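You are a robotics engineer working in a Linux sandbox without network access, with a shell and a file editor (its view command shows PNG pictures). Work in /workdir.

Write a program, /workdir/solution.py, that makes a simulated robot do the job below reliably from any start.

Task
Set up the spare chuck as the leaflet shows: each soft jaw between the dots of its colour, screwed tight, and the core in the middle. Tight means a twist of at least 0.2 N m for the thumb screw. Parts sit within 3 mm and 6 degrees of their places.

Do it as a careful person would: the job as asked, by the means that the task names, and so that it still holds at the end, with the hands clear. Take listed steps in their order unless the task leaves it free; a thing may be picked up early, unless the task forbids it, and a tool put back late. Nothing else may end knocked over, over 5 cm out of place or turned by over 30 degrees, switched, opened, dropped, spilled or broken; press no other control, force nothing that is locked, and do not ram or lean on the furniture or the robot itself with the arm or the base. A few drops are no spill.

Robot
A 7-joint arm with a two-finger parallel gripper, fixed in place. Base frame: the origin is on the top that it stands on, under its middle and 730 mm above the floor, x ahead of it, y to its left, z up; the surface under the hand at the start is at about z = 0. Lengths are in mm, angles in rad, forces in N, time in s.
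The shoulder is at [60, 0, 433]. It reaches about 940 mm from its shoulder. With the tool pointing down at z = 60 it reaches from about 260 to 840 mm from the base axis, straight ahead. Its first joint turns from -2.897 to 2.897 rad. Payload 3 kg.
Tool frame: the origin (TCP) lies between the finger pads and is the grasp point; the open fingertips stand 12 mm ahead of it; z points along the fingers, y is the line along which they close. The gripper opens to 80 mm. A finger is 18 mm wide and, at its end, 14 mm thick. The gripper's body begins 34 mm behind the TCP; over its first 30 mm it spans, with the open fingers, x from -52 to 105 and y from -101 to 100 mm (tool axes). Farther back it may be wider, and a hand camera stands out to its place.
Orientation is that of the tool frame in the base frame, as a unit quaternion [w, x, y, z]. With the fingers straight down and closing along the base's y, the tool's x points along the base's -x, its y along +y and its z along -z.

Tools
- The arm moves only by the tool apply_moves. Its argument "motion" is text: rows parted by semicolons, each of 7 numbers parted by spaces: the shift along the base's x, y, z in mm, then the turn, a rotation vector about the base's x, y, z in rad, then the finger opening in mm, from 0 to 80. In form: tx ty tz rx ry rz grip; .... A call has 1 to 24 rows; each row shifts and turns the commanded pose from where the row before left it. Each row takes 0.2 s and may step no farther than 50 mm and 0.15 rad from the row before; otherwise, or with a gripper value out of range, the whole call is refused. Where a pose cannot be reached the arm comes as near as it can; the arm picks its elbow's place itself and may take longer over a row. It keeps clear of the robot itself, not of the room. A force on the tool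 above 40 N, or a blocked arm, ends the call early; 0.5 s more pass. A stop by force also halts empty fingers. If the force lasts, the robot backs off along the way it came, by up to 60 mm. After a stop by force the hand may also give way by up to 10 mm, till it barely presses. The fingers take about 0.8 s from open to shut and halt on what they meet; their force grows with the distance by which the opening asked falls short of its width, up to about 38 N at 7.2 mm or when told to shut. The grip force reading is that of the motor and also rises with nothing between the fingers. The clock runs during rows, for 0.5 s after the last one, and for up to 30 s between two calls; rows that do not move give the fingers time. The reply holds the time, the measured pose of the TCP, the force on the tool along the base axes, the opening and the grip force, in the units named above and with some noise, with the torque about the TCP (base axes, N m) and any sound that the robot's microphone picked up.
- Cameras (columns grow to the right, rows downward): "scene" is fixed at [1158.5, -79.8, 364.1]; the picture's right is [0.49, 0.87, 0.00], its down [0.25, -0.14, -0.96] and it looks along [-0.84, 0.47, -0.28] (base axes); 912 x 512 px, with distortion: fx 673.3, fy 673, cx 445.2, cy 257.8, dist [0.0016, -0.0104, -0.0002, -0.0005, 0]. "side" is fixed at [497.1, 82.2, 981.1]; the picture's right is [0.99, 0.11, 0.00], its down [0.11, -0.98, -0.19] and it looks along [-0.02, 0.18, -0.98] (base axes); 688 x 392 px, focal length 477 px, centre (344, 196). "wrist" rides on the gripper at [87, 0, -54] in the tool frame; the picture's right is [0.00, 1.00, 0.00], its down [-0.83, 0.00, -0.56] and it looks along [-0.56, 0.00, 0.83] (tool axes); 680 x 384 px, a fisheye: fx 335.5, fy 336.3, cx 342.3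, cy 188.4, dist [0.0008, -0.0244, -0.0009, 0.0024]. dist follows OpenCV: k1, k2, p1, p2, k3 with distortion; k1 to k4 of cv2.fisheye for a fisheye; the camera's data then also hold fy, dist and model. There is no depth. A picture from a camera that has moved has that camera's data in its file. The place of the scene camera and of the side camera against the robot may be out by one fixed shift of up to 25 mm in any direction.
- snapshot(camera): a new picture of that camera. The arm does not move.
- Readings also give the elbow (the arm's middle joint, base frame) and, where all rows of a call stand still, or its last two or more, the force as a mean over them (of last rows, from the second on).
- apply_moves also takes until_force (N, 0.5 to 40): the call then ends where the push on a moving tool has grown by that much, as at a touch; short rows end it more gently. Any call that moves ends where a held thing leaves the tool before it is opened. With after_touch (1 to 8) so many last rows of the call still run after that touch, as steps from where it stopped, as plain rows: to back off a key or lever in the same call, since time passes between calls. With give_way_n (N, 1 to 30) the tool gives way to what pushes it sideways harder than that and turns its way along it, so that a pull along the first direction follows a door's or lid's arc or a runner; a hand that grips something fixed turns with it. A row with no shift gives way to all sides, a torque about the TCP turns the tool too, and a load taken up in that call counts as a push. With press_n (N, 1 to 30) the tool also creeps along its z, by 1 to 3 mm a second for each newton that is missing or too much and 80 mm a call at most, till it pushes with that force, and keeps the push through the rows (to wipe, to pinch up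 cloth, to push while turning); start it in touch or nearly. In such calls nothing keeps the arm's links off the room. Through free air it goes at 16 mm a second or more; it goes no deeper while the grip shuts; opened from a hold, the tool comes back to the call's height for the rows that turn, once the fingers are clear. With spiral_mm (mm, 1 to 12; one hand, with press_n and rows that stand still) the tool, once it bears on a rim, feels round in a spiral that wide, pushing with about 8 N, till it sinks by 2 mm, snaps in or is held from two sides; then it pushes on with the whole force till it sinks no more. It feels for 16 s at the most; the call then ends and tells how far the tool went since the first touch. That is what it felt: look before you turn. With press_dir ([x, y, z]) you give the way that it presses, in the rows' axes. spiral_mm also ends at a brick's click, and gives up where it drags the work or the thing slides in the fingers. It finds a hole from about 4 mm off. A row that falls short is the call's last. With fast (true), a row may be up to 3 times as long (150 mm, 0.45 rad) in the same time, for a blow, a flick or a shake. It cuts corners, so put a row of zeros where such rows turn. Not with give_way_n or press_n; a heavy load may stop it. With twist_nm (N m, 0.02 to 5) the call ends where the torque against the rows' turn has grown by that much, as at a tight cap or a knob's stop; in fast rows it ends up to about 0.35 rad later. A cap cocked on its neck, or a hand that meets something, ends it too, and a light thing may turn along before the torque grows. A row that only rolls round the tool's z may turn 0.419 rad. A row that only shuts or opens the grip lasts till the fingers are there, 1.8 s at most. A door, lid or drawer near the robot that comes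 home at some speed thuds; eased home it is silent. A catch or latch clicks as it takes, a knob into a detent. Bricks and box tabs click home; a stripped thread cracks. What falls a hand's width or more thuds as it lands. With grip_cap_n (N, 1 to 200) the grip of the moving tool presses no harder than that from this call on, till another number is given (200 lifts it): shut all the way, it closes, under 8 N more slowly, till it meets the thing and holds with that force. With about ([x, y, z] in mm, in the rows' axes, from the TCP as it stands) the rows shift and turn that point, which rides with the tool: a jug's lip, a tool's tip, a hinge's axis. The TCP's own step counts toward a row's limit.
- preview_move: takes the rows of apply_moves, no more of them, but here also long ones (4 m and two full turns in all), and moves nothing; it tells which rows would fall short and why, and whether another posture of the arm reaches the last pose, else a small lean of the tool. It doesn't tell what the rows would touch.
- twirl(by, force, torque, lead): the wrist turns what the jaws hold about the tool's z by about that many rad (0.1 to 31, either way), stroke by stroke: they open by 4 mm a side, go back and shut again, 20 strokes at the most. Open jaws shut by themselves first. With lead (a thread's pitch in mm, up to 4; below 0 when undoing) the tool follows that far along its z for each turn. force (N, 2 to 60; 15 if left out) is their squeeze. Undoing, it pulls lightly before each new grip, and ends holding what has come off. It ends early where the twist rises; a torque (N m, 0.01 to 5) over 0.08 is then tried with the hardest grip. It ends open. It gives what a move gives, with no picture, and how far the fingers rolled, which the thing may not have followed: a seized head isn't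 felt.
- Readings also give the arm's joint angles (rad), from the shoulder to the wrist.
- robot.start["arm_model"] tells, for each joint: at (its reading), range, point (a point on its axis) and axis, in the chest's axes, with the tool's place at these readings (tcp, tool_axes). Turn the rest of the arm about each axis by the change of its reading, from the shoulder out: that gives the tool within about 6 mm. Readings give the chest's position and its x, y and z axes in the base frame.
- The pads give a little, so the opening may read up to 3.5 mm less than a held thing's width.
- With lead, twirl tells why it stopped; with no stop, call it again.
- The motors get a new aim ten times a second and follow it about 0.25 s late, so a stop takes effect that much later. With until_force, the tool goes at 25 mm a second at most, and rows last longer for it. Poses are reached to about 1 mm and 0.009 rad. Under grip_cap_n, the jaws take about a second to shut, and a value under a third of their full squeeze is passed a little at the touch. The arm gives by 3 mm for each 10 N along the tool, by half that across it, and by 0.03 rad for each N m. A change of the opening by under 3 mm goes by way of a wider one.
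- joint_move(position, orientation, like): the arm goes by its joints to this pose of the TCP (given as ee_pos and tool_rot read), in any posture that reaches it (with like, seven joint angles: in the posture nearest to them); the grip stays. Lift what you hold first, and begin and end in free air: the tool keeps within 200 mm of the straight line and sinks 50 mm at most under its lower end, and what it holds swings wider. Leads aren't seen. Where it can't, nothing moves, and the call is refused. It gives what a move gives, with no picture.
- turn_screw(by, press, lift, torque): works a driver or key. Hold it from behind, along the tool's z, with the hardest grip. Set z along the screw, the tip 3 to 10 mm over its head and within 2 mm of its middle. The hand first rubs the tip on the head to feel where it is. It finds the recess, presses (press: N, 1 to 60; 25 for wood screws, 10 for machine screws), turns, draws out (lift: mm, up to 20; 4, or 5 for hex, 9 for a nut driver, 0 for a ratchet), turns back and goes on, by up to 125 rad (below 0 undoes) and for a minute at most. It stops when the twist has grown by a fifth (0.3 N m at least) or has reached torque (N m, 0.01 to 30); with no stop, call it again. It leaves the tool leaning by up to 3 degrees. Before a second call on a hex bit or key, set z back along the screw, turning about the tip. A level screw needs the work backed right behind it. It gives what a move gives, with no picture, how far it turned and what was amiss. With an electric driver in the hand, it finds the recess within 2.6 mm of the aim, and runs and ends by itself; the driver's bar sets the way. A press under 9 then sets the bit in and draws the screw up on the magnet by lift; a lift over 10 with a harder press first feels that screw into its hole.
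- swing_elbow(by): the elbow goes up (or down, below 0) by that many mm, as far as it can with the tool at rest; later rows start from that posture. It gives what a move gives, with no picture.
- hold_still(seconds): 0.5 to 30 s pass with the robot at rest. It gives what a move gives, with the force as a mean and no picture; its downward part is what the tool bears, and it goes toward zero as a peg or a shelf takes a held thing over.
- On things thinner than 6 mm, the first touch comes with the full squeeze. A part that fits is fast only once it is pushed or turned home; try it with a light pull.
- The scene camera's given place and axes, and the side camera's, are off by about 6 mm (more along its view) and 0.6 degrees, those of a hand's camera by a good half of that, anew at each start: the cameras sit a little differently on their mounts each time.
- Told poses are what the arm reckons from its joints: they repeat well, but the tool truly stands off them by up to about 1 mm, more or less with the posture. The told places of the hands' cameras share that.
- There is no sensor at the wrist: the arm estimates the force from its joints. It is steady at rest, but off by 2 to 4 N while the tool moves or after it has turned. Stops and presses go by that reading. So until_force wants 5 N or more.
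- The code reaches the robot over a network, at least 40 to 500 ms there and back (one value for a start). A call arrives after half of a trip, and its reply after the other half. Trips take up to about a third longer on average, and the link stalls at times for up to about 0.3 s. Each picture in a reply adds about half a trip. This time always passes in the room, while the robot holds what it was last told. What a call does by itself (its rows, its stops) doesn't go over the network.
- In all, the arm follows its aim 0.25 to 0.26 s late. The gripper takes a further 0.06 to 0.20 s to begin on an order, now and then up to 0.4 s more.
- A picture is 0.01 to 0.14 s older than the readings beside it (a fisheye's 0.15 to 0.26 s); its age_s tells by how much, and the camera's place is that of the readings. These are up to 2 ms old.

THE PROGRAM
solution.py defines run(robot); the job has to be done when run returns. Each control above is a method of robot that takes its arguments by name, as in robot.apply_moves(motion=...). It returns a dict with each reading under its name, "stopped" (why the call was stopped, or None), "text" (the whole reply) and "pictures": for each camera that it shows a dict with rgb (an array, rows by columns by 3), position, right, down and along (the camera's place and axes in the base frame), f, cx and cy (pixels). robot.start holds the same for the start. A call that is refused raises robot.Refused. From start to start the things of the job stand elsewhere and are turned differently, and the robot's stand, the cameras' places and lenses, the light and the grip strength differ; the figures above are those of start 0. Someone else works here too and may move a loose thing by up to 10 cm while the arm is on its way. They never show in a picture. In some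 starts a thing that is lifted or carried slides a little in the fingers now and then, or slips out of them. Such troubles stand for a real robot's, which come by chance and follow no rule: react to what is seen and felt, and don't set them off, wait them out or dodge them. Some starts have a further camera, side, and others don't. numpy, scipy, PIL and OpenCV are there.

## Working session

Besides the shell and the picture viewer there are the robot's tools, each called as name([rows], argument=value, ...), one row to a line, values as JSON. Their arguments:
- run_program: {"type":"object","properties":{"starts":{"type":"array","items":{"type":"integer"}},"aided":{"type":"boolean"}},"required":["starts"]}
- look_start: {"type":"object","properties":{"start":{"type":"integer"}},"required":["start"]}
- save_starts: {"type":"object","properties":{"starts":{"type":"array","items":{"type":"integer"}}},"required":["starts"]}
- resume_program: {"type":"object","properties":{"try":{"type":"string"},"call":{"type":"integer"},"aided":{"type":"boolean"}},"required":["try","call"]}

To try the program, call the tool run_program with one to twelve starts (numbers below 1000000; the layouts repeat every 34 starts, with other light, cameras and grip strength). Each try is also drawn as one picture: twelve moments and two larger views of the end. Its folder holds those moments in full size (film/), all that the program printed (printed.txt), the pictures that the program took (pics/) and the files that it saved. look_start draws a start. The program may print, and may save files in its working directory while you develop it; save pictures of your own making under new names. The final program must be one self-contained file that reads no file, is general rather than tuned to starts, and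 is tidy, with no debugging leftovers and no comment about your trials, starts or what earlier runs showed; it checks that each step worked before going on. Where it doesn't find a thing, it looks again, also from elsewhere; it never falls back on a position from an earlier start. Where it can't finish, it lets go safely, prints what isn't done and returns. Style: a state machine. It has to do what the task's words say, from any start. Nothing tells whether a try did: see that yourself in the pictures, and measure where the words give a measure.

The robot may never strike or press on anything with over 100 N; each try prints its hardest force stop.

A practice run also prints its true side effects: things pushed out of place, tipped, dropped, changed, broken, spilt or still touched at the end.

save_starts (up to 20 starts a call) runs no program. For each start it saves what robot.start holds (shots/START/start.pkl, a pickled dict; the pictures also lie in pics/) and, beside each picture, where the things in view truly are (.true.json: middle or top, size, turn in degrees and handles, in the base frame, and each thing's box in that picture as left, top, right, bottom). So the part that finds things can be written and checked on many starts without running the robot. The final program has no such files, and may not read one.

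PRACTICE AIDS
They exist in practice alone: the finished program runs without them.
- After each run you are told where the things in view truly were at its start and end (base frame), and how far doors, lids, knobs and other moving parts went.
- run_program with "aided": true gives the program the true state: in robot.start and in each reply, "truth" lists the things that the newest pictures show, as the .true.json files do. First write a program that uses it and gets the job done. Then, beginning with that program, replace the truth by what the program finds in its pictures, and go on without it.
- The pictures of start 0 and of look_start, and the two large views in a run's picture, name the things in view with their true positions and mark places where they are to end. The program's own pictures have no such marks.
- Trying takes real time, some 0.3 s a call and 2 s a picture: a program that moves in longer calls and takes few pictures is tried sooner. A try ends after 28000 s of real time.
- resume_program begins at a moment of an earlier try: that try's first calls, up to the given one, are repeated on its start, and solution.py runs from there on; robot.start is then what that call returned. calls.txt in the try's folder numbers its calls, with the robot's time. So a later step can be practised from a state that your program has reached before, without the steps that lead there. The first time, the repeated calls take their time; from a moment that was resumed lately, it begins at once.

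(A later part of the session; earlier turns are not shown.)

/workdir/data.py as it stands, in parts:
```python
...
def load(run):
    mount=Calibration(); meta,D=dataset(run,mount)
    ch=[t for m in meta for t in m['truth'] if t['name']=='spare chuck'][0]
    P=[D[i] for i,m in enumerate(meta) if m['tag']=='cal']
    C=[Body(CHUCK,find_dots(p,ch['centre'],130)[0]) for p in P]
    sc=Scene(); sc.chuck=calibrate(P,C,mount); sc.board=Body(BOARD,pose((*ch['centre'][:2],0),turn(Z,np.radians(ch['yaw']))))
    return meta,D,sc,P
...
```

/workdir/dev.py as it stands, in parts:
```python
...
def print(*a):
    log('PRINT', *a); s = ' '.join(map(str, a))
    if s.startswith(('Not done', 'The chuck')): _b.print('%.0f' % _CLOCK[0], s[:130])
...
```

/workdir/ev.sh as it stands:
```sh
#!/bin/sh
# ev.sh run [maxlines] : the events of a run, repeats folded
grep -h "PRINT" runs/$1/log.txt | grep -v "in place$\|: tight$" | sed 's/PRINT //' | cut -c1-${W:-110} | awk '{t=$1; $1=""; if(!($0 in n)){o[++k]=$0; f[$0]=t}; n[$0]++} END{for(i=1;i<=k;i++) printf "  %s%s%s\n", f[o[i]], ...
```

run_program(starts=[9,15,6,8,11,12,14,17,18,27,28,30], aided=true)

```text
start 9: the program ran to its end; ended at 1244 s after 438 calls; force stops 0; side effects: none; picture: runs/020_start9/film.png
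truly, at the start (base frame, mm): depth stop middle [560.0, 446.0, 28.0], turned -178.0 degrees; tenon block middle [230.0, 139.0, 6.0], turned 139.0 degrees; red soft jaw middle [235.0, 348.0, 20.0], turned 90.0 degrees; tenon block middle [303.0, 444.0, 19.0], turned -64.0 degrees; yellow soft jaw middle [76.0, 360.0, 20.0], turned -91.0 degrees; tenon block middle [273.0, 263.0, 19.0], turned 115.0 degrees; blue soft jaw middle [318.0, 336.0, 20.0], turned -39.0 degrees; round mould core middle [740.0, 370.0, 35.0], turned 0.0 degrees; thumb screw middle [640.0, 250.0, 33.0], turned 0.0 degrees; thumb screw middle [705.0, 250.0, 33.0], turned 0.0 degrees; thumb screw middle [770.0, 250.0, 33.0], turned 0.0 degrees; spare chuck middle [470.0, 290.0, 35.0], turned 0.0 degrees; chuck kit board middle [470.0, 320.0, 21.0], turned 0.0 degrees
truly, at the end (base frame, mm): depth stop middle [470.0, 289.0, 52.0], turned 177.0 degrees; tenon block middle [471.0, 326.0, 63.0], turned 90.0 degrees; red soft jaw middle [471.0, 339.0, 74.0], turned 90.0 degrees; tenon block middle [438.0, 271.0, 63.0], turned 30.0 degrees; yellow soft jaw middle [427.0, 265.0, 74.0], turned -150.0 degrees; blue soft jaw middle [513.0, 265.0, 74.0], turned -30.0 degrees; round mould core middle [471.0, 290.0, 98.0], turned -105.0 degrees; thumb screw middle [417.0, 259.0, 77.0], turned 15.0 degrees; thumb screw middle [470.0, 350.0, 77.0], turned -54.0 degrees; thumb screw middle [523.0, 259.0, 77.0], turned -60.0 degrees; spare chuck middle [470.0, 289.0, 35.0], turned 0.0 degrees; chuck kit board middle [470.0, 320.0, 21.0], turned 0.0 degrees; chuck leaflet middle [470.0, 593.0, 133.0], turned 0.0 degrees
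1244 The chuck is set up.

start 15: the program ran to its end; ended at 672 s after 372 calls; force stops 0; side effects: none; picture: runs/020_start15/film.png
truly, at the start (base frame, mm): depth stop middle [590.0, 412.0, 28.0], turned -44.0 degrees; tenon block middle [74.0, 222.0, 19.0], turned 41.0 degrees; red soft jaw middle [233.0, 361.0, 20.0], turned 128.0 degrees; tenon block middle [320.0, 137.0, 6.0], turned -91.0 degrees; yellow soft jaw middle [75.0, 339.0, 20.0], turned 47.0 degrees; tenon block middle [413.0, 440.0, 19.0], turned 97.0 degrees; blue soft jaw middle [300.0, 348.0, 20.0], turned 90.0 degrees; round mould core middle [740.0, 370.0, 35.0], turned 0.0 degrees; thumb screw middle [640.0, 250.0, 33.0], turned 0.0 degrees; thumb screw middle [705.0, 250.0, 33.0], turned 0.0 degrees; thumb screw middle [770.0, 250.0, 33.0], turned 0.0 degrees; spare chuck middle [470.0, 290.0, 35.0], turned 0.0 degrees; chuck kit board middle [470.0, 320.0, 21.0], turned 0.0 degrees; chuck leaflet middle [490.0, 603.0, 133.0], turned 0.0 degrees
truly, at the end (base frame, mm): depth stop middle [470.0, 290.0, 52.0], turned -61.0 degrees; tenon block middle [74.0, 222.0, 19.0], turned 41.0 degrees; red soft jaw middle [233.0, 361.0, 20.0], turned 128.0 degrees; tenon block middle [502.0, 271.0, 63.0], turned -30.0 degrees; yellow soft jaw middle [75.0, 339.0, 20.0], turned 46.0 degrees; tenon block middle [438.0, 271.0, 63.0], turned -150.0 degrees; blue soft jaw middle [300.0, 348.0, 20.0], turned 90.0 degrees; round mould core middle [740.0, 370.0, 35.0], turned 0.0 degrees; thumb screw middle [640.0, 250.0, 33.0], turned 0.0 degrees; thumb screw middle [705.0, 250.0, 33.0], turned 0.0 degrees; thumb screw middle [770.0, 250.0, 33.0], turned 0.0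 degrees
672 Not done: tenon block at red, red soft jaw, yellow soft jaw, blue soft jaw, thumb screw at red, thumb screw at yellow, thumb screw

start 6: the program ran to its end; ended at 1229 s after 418 calls; force stops 0; side effects: none; picture: runs/020_start6/film.png
truly, at the start (base frame, mm): depth stop middle [593.0, 415.0, 28.0], turned -89.0 degrees; tenon block middle [218.0, 269.0, 19.0], turned 117.0 degrees; red soft jaw middle [215.0, 359.0, 20.0], turned 96.0 degrees; tenon block middle [263.0, 369.0, 19.0], turned -41.0 degrees; yellow soft jaw middle [89.0, 363.0, 20.0], turned -89.0 degrees; tenon block middle [435.0, 396.0, 19.0], turned -1.0 degrees; blue soft jaw middle [300.0, 348.0, 20.0], turned 90.0 degrees; round mould core middle [740.0, 370.0, 35.0], turned 0.0 degrees; thumb screw middle [640.0, 250.0, 33.0], turned 0.0 degrees; thumb screw middle [705.0, 250.0, 33.0], turned 0.0 degrees; thumb screw middle [770.0, 250.0, 33.0], turned 0.0 degrees; chuck leaflet middle [470.0, 593.0, 133.0], turned 0.0 degrees; spare chuck middle [470.0, 290.0, 35.0], turned 0.0 degrees; chuck kit board middle [470.0, 320.0, 21.0], turned 0.0 degrees
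truly, at the end (base frame, mm): depth stop middle [470.0, 289.0, 52.0], turned -16.0 degrees; tenon block middle [470.0, 326.0, 63.0], turned 0.0 degrees; red soft jaw middle [470.0, 338.0, 74.0], turned 90.0 degrees; tenon block middle [438.0, 271.0, 63.0], turned 30.0 degrees; yellow soft jaw middle [428.0, 265.0, 74.0], turned -150.0 degrees; tenon block middle [502.0, 270.0, 63.0], turned -120.0 degrees; blue soft jaw middle [513.0, 264.0, 74.0], turned -30.0 degrees; round mould core middle [470.0, 289.0, 98.0], turned -90.0 degrees; thumb screw middle [470.0, 350.0, 77.0], turned -48.0 degrees; thumb screw middle [523.0, 258.0, 77.0], turned -66.0 degrees; thumb screw middle [417.0, 259.0, 77.0], turned 6.0 degrees; spare chuck middle [470.0, 289.0, 35.0], turned 0.0 degrees; chuck kit board middle [470.0, 320.0, 21.0], turned 0.0 degrees; chuck leaflet middle [470.0, 593.0, 133.0], turned 0.0 degrees
1229 The chuck is set up.

start 8: the program ran to its end; ended at 1757 s after 554 calls; force stops 0; side effects: none; picture: runs/020_start8/film.png
truly, at the start (base frame, mm): depth stop middle [405.0, 170.0, 28.0], turned 43.0 degrees; tenon block middle [350.0, 455.0, 19.0], turned -174.0 degrees; red soft jaw middle [227.0, 329.0, 20.0], turned 113.0 degrees; tenon block middle [445.0, 389.0, 19.0], turned -116.0 degrees; yellow soft jaw middle [170.0, 348.0, 20.0], turned 90.0 degrees; tenon block middle [101.0, 280.0, 19.0], turned -36.0 degrees; blue soft jaw middle [316.0, 333.0, 20.0], turned -95.0 degrees; round mould core middle [740.0, 370.0, 35.0], turned 0.0 degrees; thumb screw middle [640.0, 250.0, 33.0], turned 0.0 degrees; thumb screw middle [705.0, 250.0, 33.0], turned 0.0 degrees; thumb screw middle [770.0, 250.0, 33.0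], turned 0.0 degrees; spare chuck middle [470.0, 290.0, 35.0], turned 0.0 degrees; chuck kit board middle [470.0, 320.0, 21.0], turned 0.0 degrees; chuck leaflet middle [482.0, 597.0, 133.0], turned -1.0 degrees
truly, at the end (base frame, mm): depth stop middle [470.0, 288.0, 52.0], turned 37.0 degrees; tenon block middle [437.0, 271.0, 63.0], turned -63.0 degrees; red soft jaw middle [473.0, 337.0, 74.0], turned 87.0 degrees; tenon block middle [472.0, 325.0, 63.0], turned -2.0 degrees; yellow soft jaw middle [426.0, 265.0, 74.0], turned -152.0 degrees; tenon block middle [501.0, 268.0, 63.0], turned -122.0 degrees; blue soft jaw middle [512.0, 262.0, 74.0], turned -33.0 degrees; round mould core middle [471.0, 288.0, 98.0], turned 133.0 degrees; thumb screw middle [472.0, 349.0, 77.0], turned -25.0 degrees; thumb screw middle [521.0, 255.0, 77.0], turned -63.0 degrees; thumb screw middle [416.0, 260.0, 77.0], turned -60.0 degrees; spare chuck middle [470.0, 288.0, 35.0], turned -2.0 degrees; chuck kit board middle [470.0, 320.0, 21.0], turned 0.0 degrees; chuck leaflet middle [482.0, 597.0, 133.0], turned -1.0 degrees
1757 The chuck is set up.

start 11: the program ran to its end; ended at 1305 s after 485 calls; force stops 0; side effects: none; picture: runs/020_start11/film.png
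truly, at the start (base frame, mm): depth stop middle [602.0, 192.0, 28.0], turned 114.0 degrees; tenon block middle [113.0, 289.0, 19.0], turned 156.0 degrees; red soft jaw middle [235.0, 348.0, 20.0], turned 90.0 degrees; tenon block middle [413.0, 185.0, 19.0], turned -82.0 degrees; yellow soft jaw middle [79.0, 350.0, 20.0], turned 30.0 degrees; tenon block middle [323.0, 272.0, 19.0], turned 26.0 degrees; blue soft jaw middle [293.0, 339.0, 20.0], turned -8.0 degrees; round mould core middle [746.0, 357.0, 35.0], turned -55.0 degrees; thumb screw middle [640.0, 250.0, 33.0], turned 0.0 degrees; thumb screw middle [705.0, 250.0, 33.0], turned 0.0 degrees; thumb screw middle [765.0, 231.0, 33.0], turned -101.0 degrees; spare chuck middle [470.0, 290.0, 35.0], turned 0.0 degrees; chuck kit board middle [470.0, 320.0, 21.0], turned 0.0 degrees; chuck leaflet middle [470.0, 593.0, 133.0], turned 0.0 degrees
truly, at the end (base frame, mm): depth stop middle [470.0, 289.0, 52.0], turned 128.0 degrees; red soft jaw middle [469.0, 339.0, 74.0], turned 88.0 degrees; tenon block middle [437.0, 271.0, 63.0], turned -150.0 degrees; yellow soft jaw middle [426.0, 264.0, 74.0], turned -150.0 degrees; tenon block middle [502.0, 270.0, 63.0], turned -30.0 degrees; blue soft jaw middle [512.0, 264.0, 74.0], turned -29.0 degrees; round mould core middle [469.0, 289.0, 98.0], turned -134.0 degrees; thumb screw middle [469.0, 350.0, 77.0], turned -86.0 degrees; thumb screw middle [522.0, 259.0, 77.0], turned -71.0 degrees; thumb screw middle [417.0, 259.0, 77.0], turned 7.0 degrees; spare chuck middle [470.0, 289.0, 35.0], turned 0.0 degrees; chuck kit board middle [470.0, 320.0, 21.0], turned 0.0 degrees; chuck leaflet middle [470.0, 593.0, 133.0], turned 0.0 degrees
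1305 The chuck is set up.

start 12: the program ran to its end; ended at 1153 s after 419 calls; force stops 0; side effects: none; picture: runs/020_start12/film.png
truly, at the start (base frame, mm): depth stop middle [628.0, 375.0, 28.0], turned 145.0 degrees; tenon block middle [237.0, 198.0, 19.0], turned 7.0 degrees; red soft jaw middle [285.0, 298.0, 20.0], turned 90.0 degrees; tenon block middle [283.0, 413.0, 19.0], turned -83.0 degrees; yellow soft jaw middle [159.0, 303.0, 20.0], turned 7.0 degrees; tenon block middle [276.0, 92.0, 11.0], turned -103.0 degrees; blue soft jaw middle [363.0, 297.0, 20.0], turned -156.0 degrees; round mould core middle [805.0, 314.0, 35.0], turned -70.0 degrees; thumb screw middle [690.0, 200.0, 33.0], turned 0.0 degrees; thumb screw middle [755.0, 200.0, 33.0], turned 0.0 degrees; thumb screw middle [820.0, 200.0, 33.0], turned 0.0 degrees; chuck leaflet middle [520.0, 542.0, 133.0], turned 0.0 degrees; spare chuck middle [520.0, 240.0, 35.0], turned 0.0 degrees; chuck kit board middle [520.0, 270.0, 21.0], turned 0.0 degrees
truly, at the end (base frame, mm): depth stop middle [520.0, 239.0, 52.0], turned 175.0 degrees; tenon block middle [551.0, 221.0, 63.0], turned -30.0 degrees; red soft jaw middle [520.0, 288.0, 74.0], turned 90.0 degrees; tenon block middle [487.0, 221.0, 63.0], turned 29.0 degrees; yellow soft jaw middle [477.0, 215.0, 74.0], turned -150.0 degrees; tenon block middle [520.0, 276.0, 63.0], turned -91.0 degrees; blue soft jaw middle [562.0, 214.0, 74.0], turned -31.0 degrees; round mould core middle [520.0, 239.0, 98.0], turned -170.0 degrees; thumb screw middle [520.0, 300.0, 77.0], turned -51.0 degrees; thumb screw middle [572.0, 208.0, 77.0], turned -58.0 degrees; thumb screw middle [467.0, 209.0, 77.0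], turned -35.0 degrees; spare chuck middle [520.0, 239.0, 35.0], turned 0.0 degrees; chuck kit board middle [520.0, 270.0, 21.0], turned 0.0 degrees; chuck leaflet middle [520.0, 542.0, 133.0], turned 0.0 degrees
1153 The chuck is set up.

start 14: the program ran to its end; ended at 1087 s after 465 calls; force stops 0; side effects: none; picture: runs/020_start14/film.png
truly, at the start (base frame, mm): depth stop middle [407.0, 426.0, 28.0], turned 138.0 degrees; tenon block middle [602.0, 388.0, 19.0], turned -104.0 degrees; red soft jaw middle [235.0, 348.0, 20.0], turned 90.0 degrees; tenon block middle [248.0, 436.0, 19.0], turned 25.0 degrees; yellow soft jaw middle [72.0, 350.0, 20.0], turned -165.0 degrees; tenon block middle [129.0, 275.0, 19.0], turned 107.0 degrees; blue soft jaw middle [293.0, 343.0, 20.0], turned -114.0 degrees; round mould core middle [740.0, 370.0, 35.0], turned 0.0 degrees; thumb screw middle [640.0, 250.0, 33.0], turned 0.0 degrees; thumb screw middle [710.0, 232.0, 33.0], turned -178.0 degrees; thumb screw middle [770.0, 250.0, 33.0], turned 0.0 degrees; spare chuck middle [470.0, 290.0, 35.0], turned 0.0 degrees; chuck kit board middle [470.0, 320.0, 21.0], turned 0.0 degrees
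truly, at the end (base frame, mm): depth stop middle [470.0, 289.0, 52.0], turned -159.0 degrees; tenon block middle [501.0, 270.0, 63.0], turned -121.0 degrees; red soft jaw middle [470.0, 338.0, 74.0], turned 90.0 degrees; tenon block middle [437.0, 271.0, 63.0], turned 120.0 degrees; yellow soft jaw middle [427.0, 265.0, 74.0], turned -150.0 degrees; tenon block middle [470.0, 326.0, 63.0], turned -90.0 degrees; blue soft jaw middle [512.0, 265.0, 74.0], turned -31.0 degrees; round mould core middle [470.0, 288.0, 98.0], turned 150.0 degrees; thumb screw middle [522.0, 258.0, 77.0], turned -54.0 degrees; thumb screw middle [417.0, 259.0, 77.0], turned -155.0 degrees; thumb screw middle [470.0, 350.0, 77.0], turned -45.0 degrees; spare chuck middle [470.0, 289.0, 35.0], turned 0.0 degrees; chuck kit board middle [470.0, 320.0, 21.0], turned 0.0 degrees; chuck leaflet middle [482.0, 603.0, 133.0], turned 0.0 degrees
1087 The chuck is set up.

start 17: the program ran to its end; ended at 1089 s after 431 calls; force stops 0; side effects: none; picture: runs/020_start17/film.png
truly, at the start (base frame, mm): depth stop middle [637.0, 84.0, 28.0], turned -110.0 degrees; tenon block middle [517.0, 294.0, 19.0], turned -82.0 degrees; red soft jaw middle [335.0, 248.0, 20.0], turned 90.0 degrees; tenon block middle [231.0, 87.0, 19.0], turned 171.0 degrees; yellow soft jaw middle [218.0, 245.0, 20.0], turned -76.0 degrees; tenon block middle [290.0, 335.0, 19.0], turned 96.0 degrees; blue soft jaw middle [401.0, 233.0, 20.0], turned 164.0 degrees; round mould core middle [840.0, 270.0, 35.0], turned 0.0 degrees; thumb screw middle [740.0, 150.0, 33.0], turned 0.0 degrees; thumb screw middle [805.0, 150.0, 33.0], turned 0.0 degrees; thumb screw middle [870.0, 150.0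, 33.0], turned 0.0 degrees
truly, at the end (base frame, mm): depth stop middle [570.0, 189.0, 52.0], turned -122.0 degrees; tenon block middle [570.0, 226.0, 63.0], turned -90.0 degrees; red soft jaw middle [570.0, 238.0, 74.0], turned 90.0 degrees; tenon block middle [538.0, 171.0, 63.0], turned -150.0 degrees; yellow soft jaw middle [528.0, 164.0, 74.0], turned -150.0 degrees; tenon block middle [601.0, 171.0, 63.0], turned 60.0 degrees; blue soft jaw middle [613.0, 165.0, 74.0], turned -30.0 degrees; round mould core middle [571.0, 189.0, 98.0], turned -104.0 degrees; thumb screw middle [570.0, 250.0, 77.0], turned -39.0 degrees; thumb screw middle [622.0, 159.0, 77.0], turned -68.0 degrees; thumb screw middle [517.0, 159.0, 77.0], turned -73.0 degrees; spare chuck middle [570.0, 189.0, 35.0], turned 0.0 degrees; chuck kit board middle [570.0, 220.0, 21.0], turned 0.0 degrees; chuck leaflet middle [570.0, 492.0, 133.0], turned 0.0 degrees
1088 The chuck is set up.

start 18: the program ran to its end; ended at 394 s after 138 calls; force stops 0; side effects: none; picture: runs/020_start18/film.png
truly, at the start (base frame, mm): depth stop middle [863.0, 248.0, 28.0], turned -102.0 degrees; tenon block middle [357.0, 144.0, 11.0], turned 12.0 degrees; red soft jaw middle [235.0, 348.0, 20.0], turned 90.0 degrees; tenon block middle [226.0, 437.0, 19.0], turned -156.0 degrees; yellow soft jaw middle [170.0, 348.0, 20.0], turned 90.0 degrees; tenon block middle [219.0, 230.0, 19.0], turned 20.0 degrees; blue soft jaw middle [300.0, 348.0, 20.0], turned 90.0 degrees; round mould core middle [740.0, 370.0, 35.0], turned 0.0 degrees; thumb screw middle [626.0, 267.0, 33.0], turned -171.0 degrees; thumb screw middle [705.0, 250.0, 33.0], turned 0.0 degrees; thumb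 screw middle [770.0, 250.0, 33.0], turned 0.0 degrees; spare chuck middle [470.0, 290.0, 35.0], turned 0.0 degrees
truly, at the end (base frame, mm): depth stop middle [854.0, 336.0, 21.0], turned -174.0 degrees; tenon block middle [357.0, 144.0, 11.0], turned 12.0 degrees; red soft jaw middle [235.0, 348.0, 20.0], turned 90.0 degrees; tenon block middle [226.0, 437.0, 19.0], turned -156.0 degrees; yellow soft jaw middle [170.0, 348.0, 20.0], turned 90.0 degrees; tenon block middle [219.0, 230.0, 19.0], turned 20.0 degrees; blue soft jaw middle [300.0, 348.0, 20.0], turned 90.0 degrees; round mould core middle [740.0, 370.0, 35.0], turned 0.0 degrees; thumb screw middle [626.0, 267.0, 33.0], turned -171.0 degrees; thumb screw middle [705.0, 250.0, 33.0], turned 0.0 degrees; thumb screw middle [770.0, 250.0, 33.0], turned 0.0 degrees; lens cloth middle [1012.0, 393.0, 20.0], its own corners [[982.0, 482.0, 1.0], [1030.0, 399.0, 1.0], [1024.0, 256.0, 1.0], [977.0, 382.0, 31.0]], 16% lying open; spare chuck middle [470.0, 290.0, 35.0], turned 0.0 degrees; chuck kit board middle [470.0, 320.0, 21.0], turned 0.0 degrees
394 Not done: depth stop, tenon block at red, tenon block at yellow, tenon block at blue, red soft jaw, yellow soft jaw, blue soft jaw

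start 27: the program ran to its end; ended at 1269 s after 485 calls; force stops 0; side effects: none; picture: runs/020_start27/film.png
truly, at the start (base frame, mm): depth stop middle [726.0, 303.0, 28.0], turned -131.0 degrees; tenon block middle [74.0, 344.0, 19.0], turned 152.0 degrees; red soft jaw middle [235.0, 348.0, 20.0], turned 90.0 degrees; tenon block middle [175.0, 290.0, 19.0], turned -48.0 degrees; yellow soft jaw middle [170.0, 348.0, 20.0], turned 90.0 degrees; tenon block middle [231.0, 398.0, 19.0], turned -20.0 degrees; blue soft jaw middle [301.0, 347.0, 20.0], turned -26.0 degrees; round mould core middle [740.0, 370.0, 35.0], turned 0.0 degrees; thumb screw middle [640.0, 250.0, 33.0], turned 0.0 degrees; thumb screw middle [705.0, 250.0, 33.0], turned 0.0 degrees; thumb screw middle [787.0, 234.0, 33.0], turned 57.0 degrees; spare chuck middle [470.0, 290.0, 35.0], turned 0.0 degrees; chuck kit board middle [470.0, 320.0, 21.0], turned 0.0 degrees; chuck leaflet middle [473.0, 603.0, 133.0], turned 0.0 degrees
truly, at the end (base frame, mm): depth stop middle [470.0, 290.0, 52.0], turned -144.0 degrees; tenon block middle [470.0, 326.0, 63.0], turned 179.0 degrees; red soft jaw middle [471.0, 339.0, 74.0], turned 89.0 degrees; tenon block middle [438.0, 271.0, 63.0], turned -61.0 degrees; yellow soft jaw middle [427.0, 265.0, 74.0], turned -151.0 degrees; blue soft jaw middle [512.0, 265.0, 74.0], turned -31.0 degrees; round mould core middle [469.0, 289.0, 98.0], turned -90.0 degrees; thumb screw middle [523.0, 259.0, 77.0], turned -64.0 degrees; thumb screw middle [470.0, 350.0, 77.0], turned -60.0 degrees; thumb screw middle [417.0, 259.0, 77.0], turned 97.0 degrees; spare chuck middle [470.0, 289.0, 35.0], turned 0.0 degrees;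 chuck kit board middle [470.0, 320.0, 21.0], turned 0.0 degrees; chuck leaflet middle [473.0, 603.0, 133.0], turned 0.0 degrees
1269 The chuck is set up.

start 28: the program ran to its end; ended at 1001 s after 409 calls; force stops 0; side effects: none; picture: runs/020_start28/film.png
truly, at the start (base frame, mm): depth stop middle [415.0, 334.0, 28.0], turned -104.0 degrees; tenon block middle [167.0, 289.0, 19.0], turned 159.0 degrees; red soft jaw middle [359.0, 672.0, 20.0], turned -143.0 degrees; tenon block middle [217.0, 612.0, 19.0], turned -121.0 degrees; yellow soft jaw middle [359.0, 771.0, 20.0], turned -114.0 degrees; tenon block middle [466.0, 488.0, 19.0], turned -67.0 degrees; blue soft jaw middle [348.0, 569.0, 20.0], turned 0.0 degrees; round mould core middle [350.0, 151.0, 35.0], turned 108.0 degrees; thumb screw middle [266.0, 244.0, 33.0], turned -162.0 degrees; thumb screw middle [250.0, 195.0, 33.0], turned -90.0 degrees; thumb screw middle [250.0, 130.0, 33.0], turned -90.0 degrees; spare chuck middle [290.0, 430.0, 35.0], turned -90.0 degrees; chuck kit board middle [320.0, 430.0, 21.0], turned -90.0 degrees
truly, at the end (base frame, mm): depth stop middle [290.0, 430.0, 52.0], turned -75.0 degrees; tenon block middle [272.0, 461.0, 63.0], turned 30.0 degrees; red soft jaw middle [339.0, 429.0, 74.0], turned 1.0 degrees; tenon block middle [327.0, 429.0, 63.0], turned 180.0 degrees; yellow soft jaw middle [266.0, 472.0, 74.0], turned 119.0 degrees; tenon block middle [272.0, 398.0, 63.0], turned 150.0 degrees; blue soft jaw middle [266.0, 387.0, 74.0], turned -120.0 degrees; round mould core middle [290.0, 429.0, 98.0], turned 168.0 degrees; thumb screw middle [260.0, 482.0, 77.0], turned 174.0 degrees; thumb screw middle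 [260.0, 377.0, 77.0], turned -80.0 degrees; thumb screw middle [351.0, 430.0, 77.0], turned -78.0 degrees; spare chuck middle [290.0, 430.0, 35.0], turned -90.0 degrees; chuck kit board middle [320.0, 430.0, 21.0], turned -90.0 degrees; chuck leaflet middle [593.0, 430.0, 133.0], turned -90.0 degrees
1001 The chuck is set up.

start 30: the program ran to its end; ended at 2034 s after 662 calls; force stops 0; side effects: none; picture: runs/020_start30/film.png
truly, at the start (base frame, mm): depth stop middle [427.0, 277.0, 28.0], turned -10.0 degrees; tenon block middle [322.0, 274.0, 19.0], turned -27.0 degrees; red soft jaw middle [348.0, 615.0, 20.0], turned 0.0 degrees; tenon block middle [171.0, 745.0, 19.0], turned 14.0 degrees; yellow soft jaw middle [331.0, 700.0, 20.0], turned 41.0 degrees; tenon block middle [398.0, 403.0, 19.0], turned 136.0 degrees; blue soft jaw middle [348.0, 550.0, 20.0], turned 0.0 degrees; round mould core middle [353.0, 120.0, 35.0], turned 131.0 degrees; thumb screw middle [250.0, 210.0, 33.0], turned -90.0 degrees; thumb screw middle [267.0, 126.0, 33.0], turned 34.0 degrees; thumb screw middle [250.0, 80.0, 33.0], turned -90.0 degrees; chuck leaflet middle [593.0, 380.0, 133.0], turned -90.0 degrees; spare chuck middle [290.0, 380.0, 35.0], turned -90.0 degrees; chuck kit board middle [320.0, 380.0, 21.0], turned -90.0 degrees
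truly, at the end (base frame, mm): depth stop middle [290.0, 380.0, 52.0], turned 92.0 degrees; tenon block middle [328.0, 379.0, 63.0], turned -91.0 degrees; red soft jaw middle [340.0, 379.0, 74.0], turned -1.0 degrees; tenon block middle [271.0, 348.0, 63.0], turned -31.0 degrees; yellow soft jaw middle [266.0, 422.0, 74.0], turned 119.0 degrees; tenon block middle [273.0, 412.0, 63.0], turned -151.0 degrees; blue soft jaw middle [265.0, 337.0, 74.0], turned -121.0 degrees; round mould core middle [290.0, 379.0, 98.0], turned 37.0 degrees; thumb screw middle [261.0, 433.0, 77.0], turned -61.0 degrees; thumb screw middle [351.0, 378.0, 77.0], turned 76.0 degrees; thumb screw middle [259.0, 327.0, 77.0], turned -84.0 degrees; spare chuck middle [290.0, 379.0, 35.0], turned -91.0 degrees; chuck kit board middle [320.0, 380.0, 21.0], turned -90.0 degrees; chuck leaflet middle [593.0, 380.0, 133.0], turned -90.0 degrees
2033 The chuck is set up.
```

```bash
cd /workdir; for s in 9 15 6 8 11 12 14 17 18 27 28 30; do echo "== $s"; W=110 ./ev.sh 020_start$s 9 | grep -v "chuck is set"; done; grep -h "plan \|note.*depth" runs/020_start18/log.txt | cut -c1-140 | head -6
```

```text
== 9
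== 15
  184 choose: no way to take the tenon block as it was seen x9
  514 pick: the hand met something on its way to the tenon block x2
  672 Not done: tenon block at red, red soft jaw, yellow soft jaw, blue soft jaw, thumb screw at red, thumb scre
== 6
== 8
  98 pick: the fingers are 0 mm apart, not on the tenon block
  867 tighten: the thumb screw at blue does not get tight
== 11
  121 pick: the fingers are 0 mm apart, not on the tenon block
  913 approach: the thumb screw is not seen where it was
== 12
== 14
  719 approach: the thumb screw is not seen where it was
== 17
  777 the thumb screw has slid in the fingers
== 18
  88 approach: the depth stop is not seen where it was
  104 choose: no way to take the depth stop as it was seen x10
  394 Not done: depth stop, tenon block at red, tenon block at yellow, tenon block at blue, red soft jaw, yellow
== 27
  843 approach: the thumb screw is not seen where it was
  899 the thumb screw has slid in the fingers
  953 insert: the thumb screw at yellow does not go in x3
== 28
== 30
  179 insert: a move was stopped: the held thing left the tool; the commanded pose is now the measured one x2
  1282 approach: the thumb screw is not seen where it was
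  1318 pick: the fingers are 12 mm apart, not on the thumb screw
  1499 set_down: a move was stopped: the held thing left the tool; the commanded pose is now the measured one
70   note depth [862. 248.  28.] up1.0 q0.78
70   plan depth stop [861.95 248.38  28.  ] up 1.00 pitch 28 place 28 depth stop rise 8.0 open 36 $3.0 cpu 4.0
104   note depth [853. 337.  20.] up0.0 q0.67
138   note depth [853. 337.  20.] up0.0 q0.66
167   note depth [853. 337.  20.] up0.0 q0.66
199   note depth [854. 337.  20.] up0.0 q0.66
```

```bash
cd /workdir; sed -n '/plan depth/,/^104/p' runs/020_start18/log.txt | cut -c1-150 | head -14; python3 - <<'E'
import pickle
M=pickle.load(open('runs/020_start18/meta.pkl','rb'))
print([(i,round(m['time']),t['centre'],t['tilt']) for i,m in enumerate(M[:18]) for t in m['truth'] if t['name']=='depth stop'])
E
echo; grep -h "STATE\|seated\|twirl\|twist_nm\|PRINT" runs/020_start8/log.txt | awk '$1>640 && $1<960' | grep -v "None$" | cut -c1-215 | sed 's/{.*}//; s/F \[[^]]*\]//; s/w \([0-9.]*\) \[[^]]*\]/w \1/' | cut -c1-130 | head -36
```

```text
70   plan depth stop [861.95 248.38  28.  ] up 1.00 pitch 28 place 28 depth stop rise 8.0 open 36 $3.0 cpu 4.0
70 STATE approach
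84     apply_moves  [756.9 400.9 217.1] F [-1.6 -3.5 -3.2] Tz 0.14 w 35.5   
86     joint_move  [829.5 246.2 108.7] F [-3.5 -1.8 -2.5] Tz -0.02 w 35.5 [ 0.32  1.14 -0.03  1.27 -0.34  0.27 -2.58]  
88     snap 14
88 PRINT approach: the depth stop is not seen where it was
88 STATE search
90     joint_move  [807.7 250.7 169.6] F [-1.5 -1.7 -2.6] Tz -0.15 w 35.5 [ 0.47  0.95 -0.2   1.52 -0.39  0.14 -2.37]  
92     snap 15
95     joint_move  [832.6 337.4 131.5] F [-2.  -3.4 -1.9] Tz 0.01 w 35.5 [ 0.43  1.26 -0.03  0.95 -0.07  0.56 -2.92]  
97     snap 16
102     joint_move  [818.3 323.7 126.4] F [-0.5 -1.   1.7] Tz -0.03 w 35.5 [ 0.42  1.31 -0.04  0.79  0.08  0.86 -0.15]  
104     snap 17
[(0, 4, [863.0, 248.0, 28.0], 0), (1, 9, [863.0, 248.0, 28.0], 0), (2, 14, [863.0, 248.0, 28.0], 0), (3, 19, [863.0, 248.0, 28.0], 0), (4, 24, [863.0, 248.0, 28.0], 0), (5, 29, [863.0, 248.0, 28.0], 0), (6, 34, [863.0, 248.0, 28.0], 0), (7, 39, [863.0, 248.0, 28.0], 0), (8, 44, [863.0, 248.0, 28.0], 0), (9, 48, [863.0, 248.0, 28.0], 0), (10, 54, [863.0, 248.0, 28.0], 0), (11, 61, [863.0, 248.0, 28.0], 0), (12, 66, [863.0, 248.0, 28.0], 0), (13, 70, [863.0, 248.0, 28.0], 0), (14, 88, [854.0, 336.0, 21.0], 90), (15, 92, [854.0, 336.0, 21.0], 90), (16, 97, [854.0, 336.0, 21.0], 90), (17, 104, [854.0, 336.0, 21.0], 90)]

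682     twirl  [522.9 256.9 107.2]  Tz -0.26 w 39.0  
691   seated thumb screw at blue (np.float64(0.0),) ('q0.66 s40', array([-0.11, -0.05, -0.03]))
691   seated thumb screw at blue (np.float64(2.25),) ('q0.70 s46', array([ 0.89, -0.55,  1.83]))
691   seated thumb screw at blue (np.float64(4.5),) ('q0.56 s26', array([1.68, 0.07, 4.28]))
691   seated thumb screw at blue (np.float64(6.75),) ('q0.46 s11', array([ 1.09, -0.69,  6.77]))
772     twirl  [522.5 256.3 107.3]  Tz -0.15 w 39.0  
782   seated thumb screw at blue (np.float64(0.0),) ('q0.67 s41', array([0.2 , 0.08, 0.08]))
782   seated thumb screw at blue (np.float64(2.25),) ('q0.69 s43', array([1.35, 0.02, 1.8 ]))
847     twirl  [523.  254.9 107.5]  Tz -0.38 w 38.5  
857   seated thumb screw at blue (np.float64(0.0),) ('q0.73 s51', array([ 0.09, -0.42,  0.08]))
857   seated thumb screw at blue (np.float64(2.25),) ('q0.73 s49', array([ 1.14, -0.55,  1.76]))
857   seated thumb screw at blue (np.float64(6.75),) ('q0.45 s10', array([1.27, 0.1 , 6.57]))
863     apply_moves  [522.1 256.5 103.4]  Tz 0.09 w 24.4   stopped in row 4: the torque grew by the amount asked; the commanded po
867 PRINT tighten: the thumb screw at blue does not get tight
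867 STATE recover
870 STATE take_stock
880   seated depth stop () ('q0.85 s68', array([-0.41, -0.24, -0.18]))
880   seated red soft jaw () ('q0.92 s179', array([-0.76, -0.45, -0.3 ]))
880   seated yellow soft jaw () ('q0.87 s134', array([-0.65, -0.4 , -0.41]))
880   seated blue soft jaw () ('q0.85 s97', array([0.58, 0.33, 0.21]))
880   seated thumb screw at blue (np.float64(0.0),) ('q0.84 s53', array([ 0.21, -0.12, -0.39]))
880   seated thumb screw at blue (np.float64(2.25),) ('q0.83 s50', array([ 0.01, -0.45,  0.66]))
880   seated thumb screw at blue (np.float64(4.5),) ('q0.65 s28', array([ 0.11, -0.42,  4.13]))
880   seated thumb screw at blue (np.float64(6.75),) ('q0.58 s20', array([-0.02, -0.48,  6.03]))
880   seated thumb screw at blue (np.float64(9.0),) ('q0.55 s17', array([ 0.41, -0.27,  9.82]))
880 STATE search
880 STATE choose
880 STATE tighten
884   seated thumb screw at blue (np.float64(0.0),) ('q0.79 s59', array([-0.34, -0.17,  0.08]))
884   seated thumb screw at blue (np.float64(2.25),) ('q0.78 s57', array([-1.05, -1.19,  1.82]))
884   seated thumb screw at blue (np.float64(4.5),) ('q0.60 s31', array([-0.52, -0.82,  4.4 ]))
895     apply_moves  [522.6 256.5 104. ]  Tz 0.18 w 24.4   
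```

```bash
cd /workdir; for s in 11 14 27 30; do echo "== $s"; grep -h "note.*thumb\|plan thumb\|PRINT.*\(not seen\|apart\|left\)" runs/020_start$s/log.txt | grep -v "up 1.00.*thumb screw at" | sed 's/\(red s\|blue \|yello\|tenon\|core\|depth\) \[[^;]*;\?//g' | cut -c1-150 | tail -9; done
```

```text
== 11
64   note thumb [704. 248.  33.] up1.0 q0.85; thumb [639. 249.  33.] up1.0 q0.81; thumb [763. 229.  33.] up1.0 q0.73
121 PRINT pick: the fingers are 0 mm apart, not on the tenon block
913 PRINT approach: the thumb screw is not seen where it was
928   note thumb [768. 169.  32.] up-1.0 q0.67
928   plan thumb screw [767.96 168.86  32.  ] up -1.00 pitch 50 place 26 None rise 0.0 open 18 $3.5 cpu 12.5
992   note thumb [303. 356.  17.] up0.2 q0.67
992   plan thumb screw [303.03 356.22  16.94] up 0.24 pitch 50 place 26 thumb screw at yellow rise 6.5 open 36 $3.4 cpu 2.0
== 14
49   note thumb [640. 249.  33.] up1.0 q0.84; thumb [769. 249.  33.] up1.0 q0.81; thumb [710. 230.  33.] up1.0 q0.77
719 PRINT approach: the thumb screw is not seen where it was
731   note thumb [708. 169.  32.] up-1.0 q0.79
731   plan thumb screw [708.15 169.01  32.  ] up -1.00 pitch 50 place 26 None rise 0.0 open 18 $3.5 cpu 13.4
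785   note thumb [307. 357.  17.] up0.2 q0.69
785   plan thumb screw [306.55 356.84  16.94] up 0.24 pitch 50 place 26 thumb screw at yellow rise 6.5 open 36 $3.4 cpu 2.1
== 27
63   note thumb [640. 250.  33.] up1.0 q0.81; thumb [705. 249.  33.] up1.0 q0.79; thumb [789. 234.  33.] up1.0 q0.69
843 PRINT approach: the thumb screw is not seen where it was
858   note thumb [838. 199.  32.] up-1.0 q0.76
858   plan thumb screw [838.24 198.64  32.  ] up -1.00 pitch 55 place 21 None rise 0.0 open 18 $3.8 cpu 14.0
919   note thumb [308. 365.  17.] up0.2 q0.66
919   plan thumb screw [307.71 365.19  16.94] up 0.24 pitch 50 place 26 thumb screw at yellow rise 6.5 open 36 $3.4 cpu 2.9
== 30
1318 PRINT pick: the fingers are 12 mm apart, not on the thumb screw
1359   note thumb [293. 125.  17.] up0.2 q0.70
1409   plan thumb screw [292.65 125.06  16.94] up 0.24 pitch 28 place 48 thumb screw at red rise 0 open 36 $3.5 cpu 1.6
1432 PRINT insert: a move was stopped: the held thing left the tool; the commanded pose is now the measured one
1464   note thumb [340. 219.  32.] up-1.0 q0.71
1464   plan thumb screw [340.15 218.53  32.  ] up -1.00 pitch 50 place 26 None rise 0.0 open 18 $3.3 cpu 12.9
1499 PRINT set_down: a move was stopped: the held thing left the tool; the commanded pose is now the measured one
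1530   note thumb [452. 184.  17.] up0.2 q0.70
1530   plan thumb screw [451.81 183.52  16.94] up 0.24 pitch -10 place 66 thumb screw at red rise 6.5 open 36 $4.4 cpu 1.4
```

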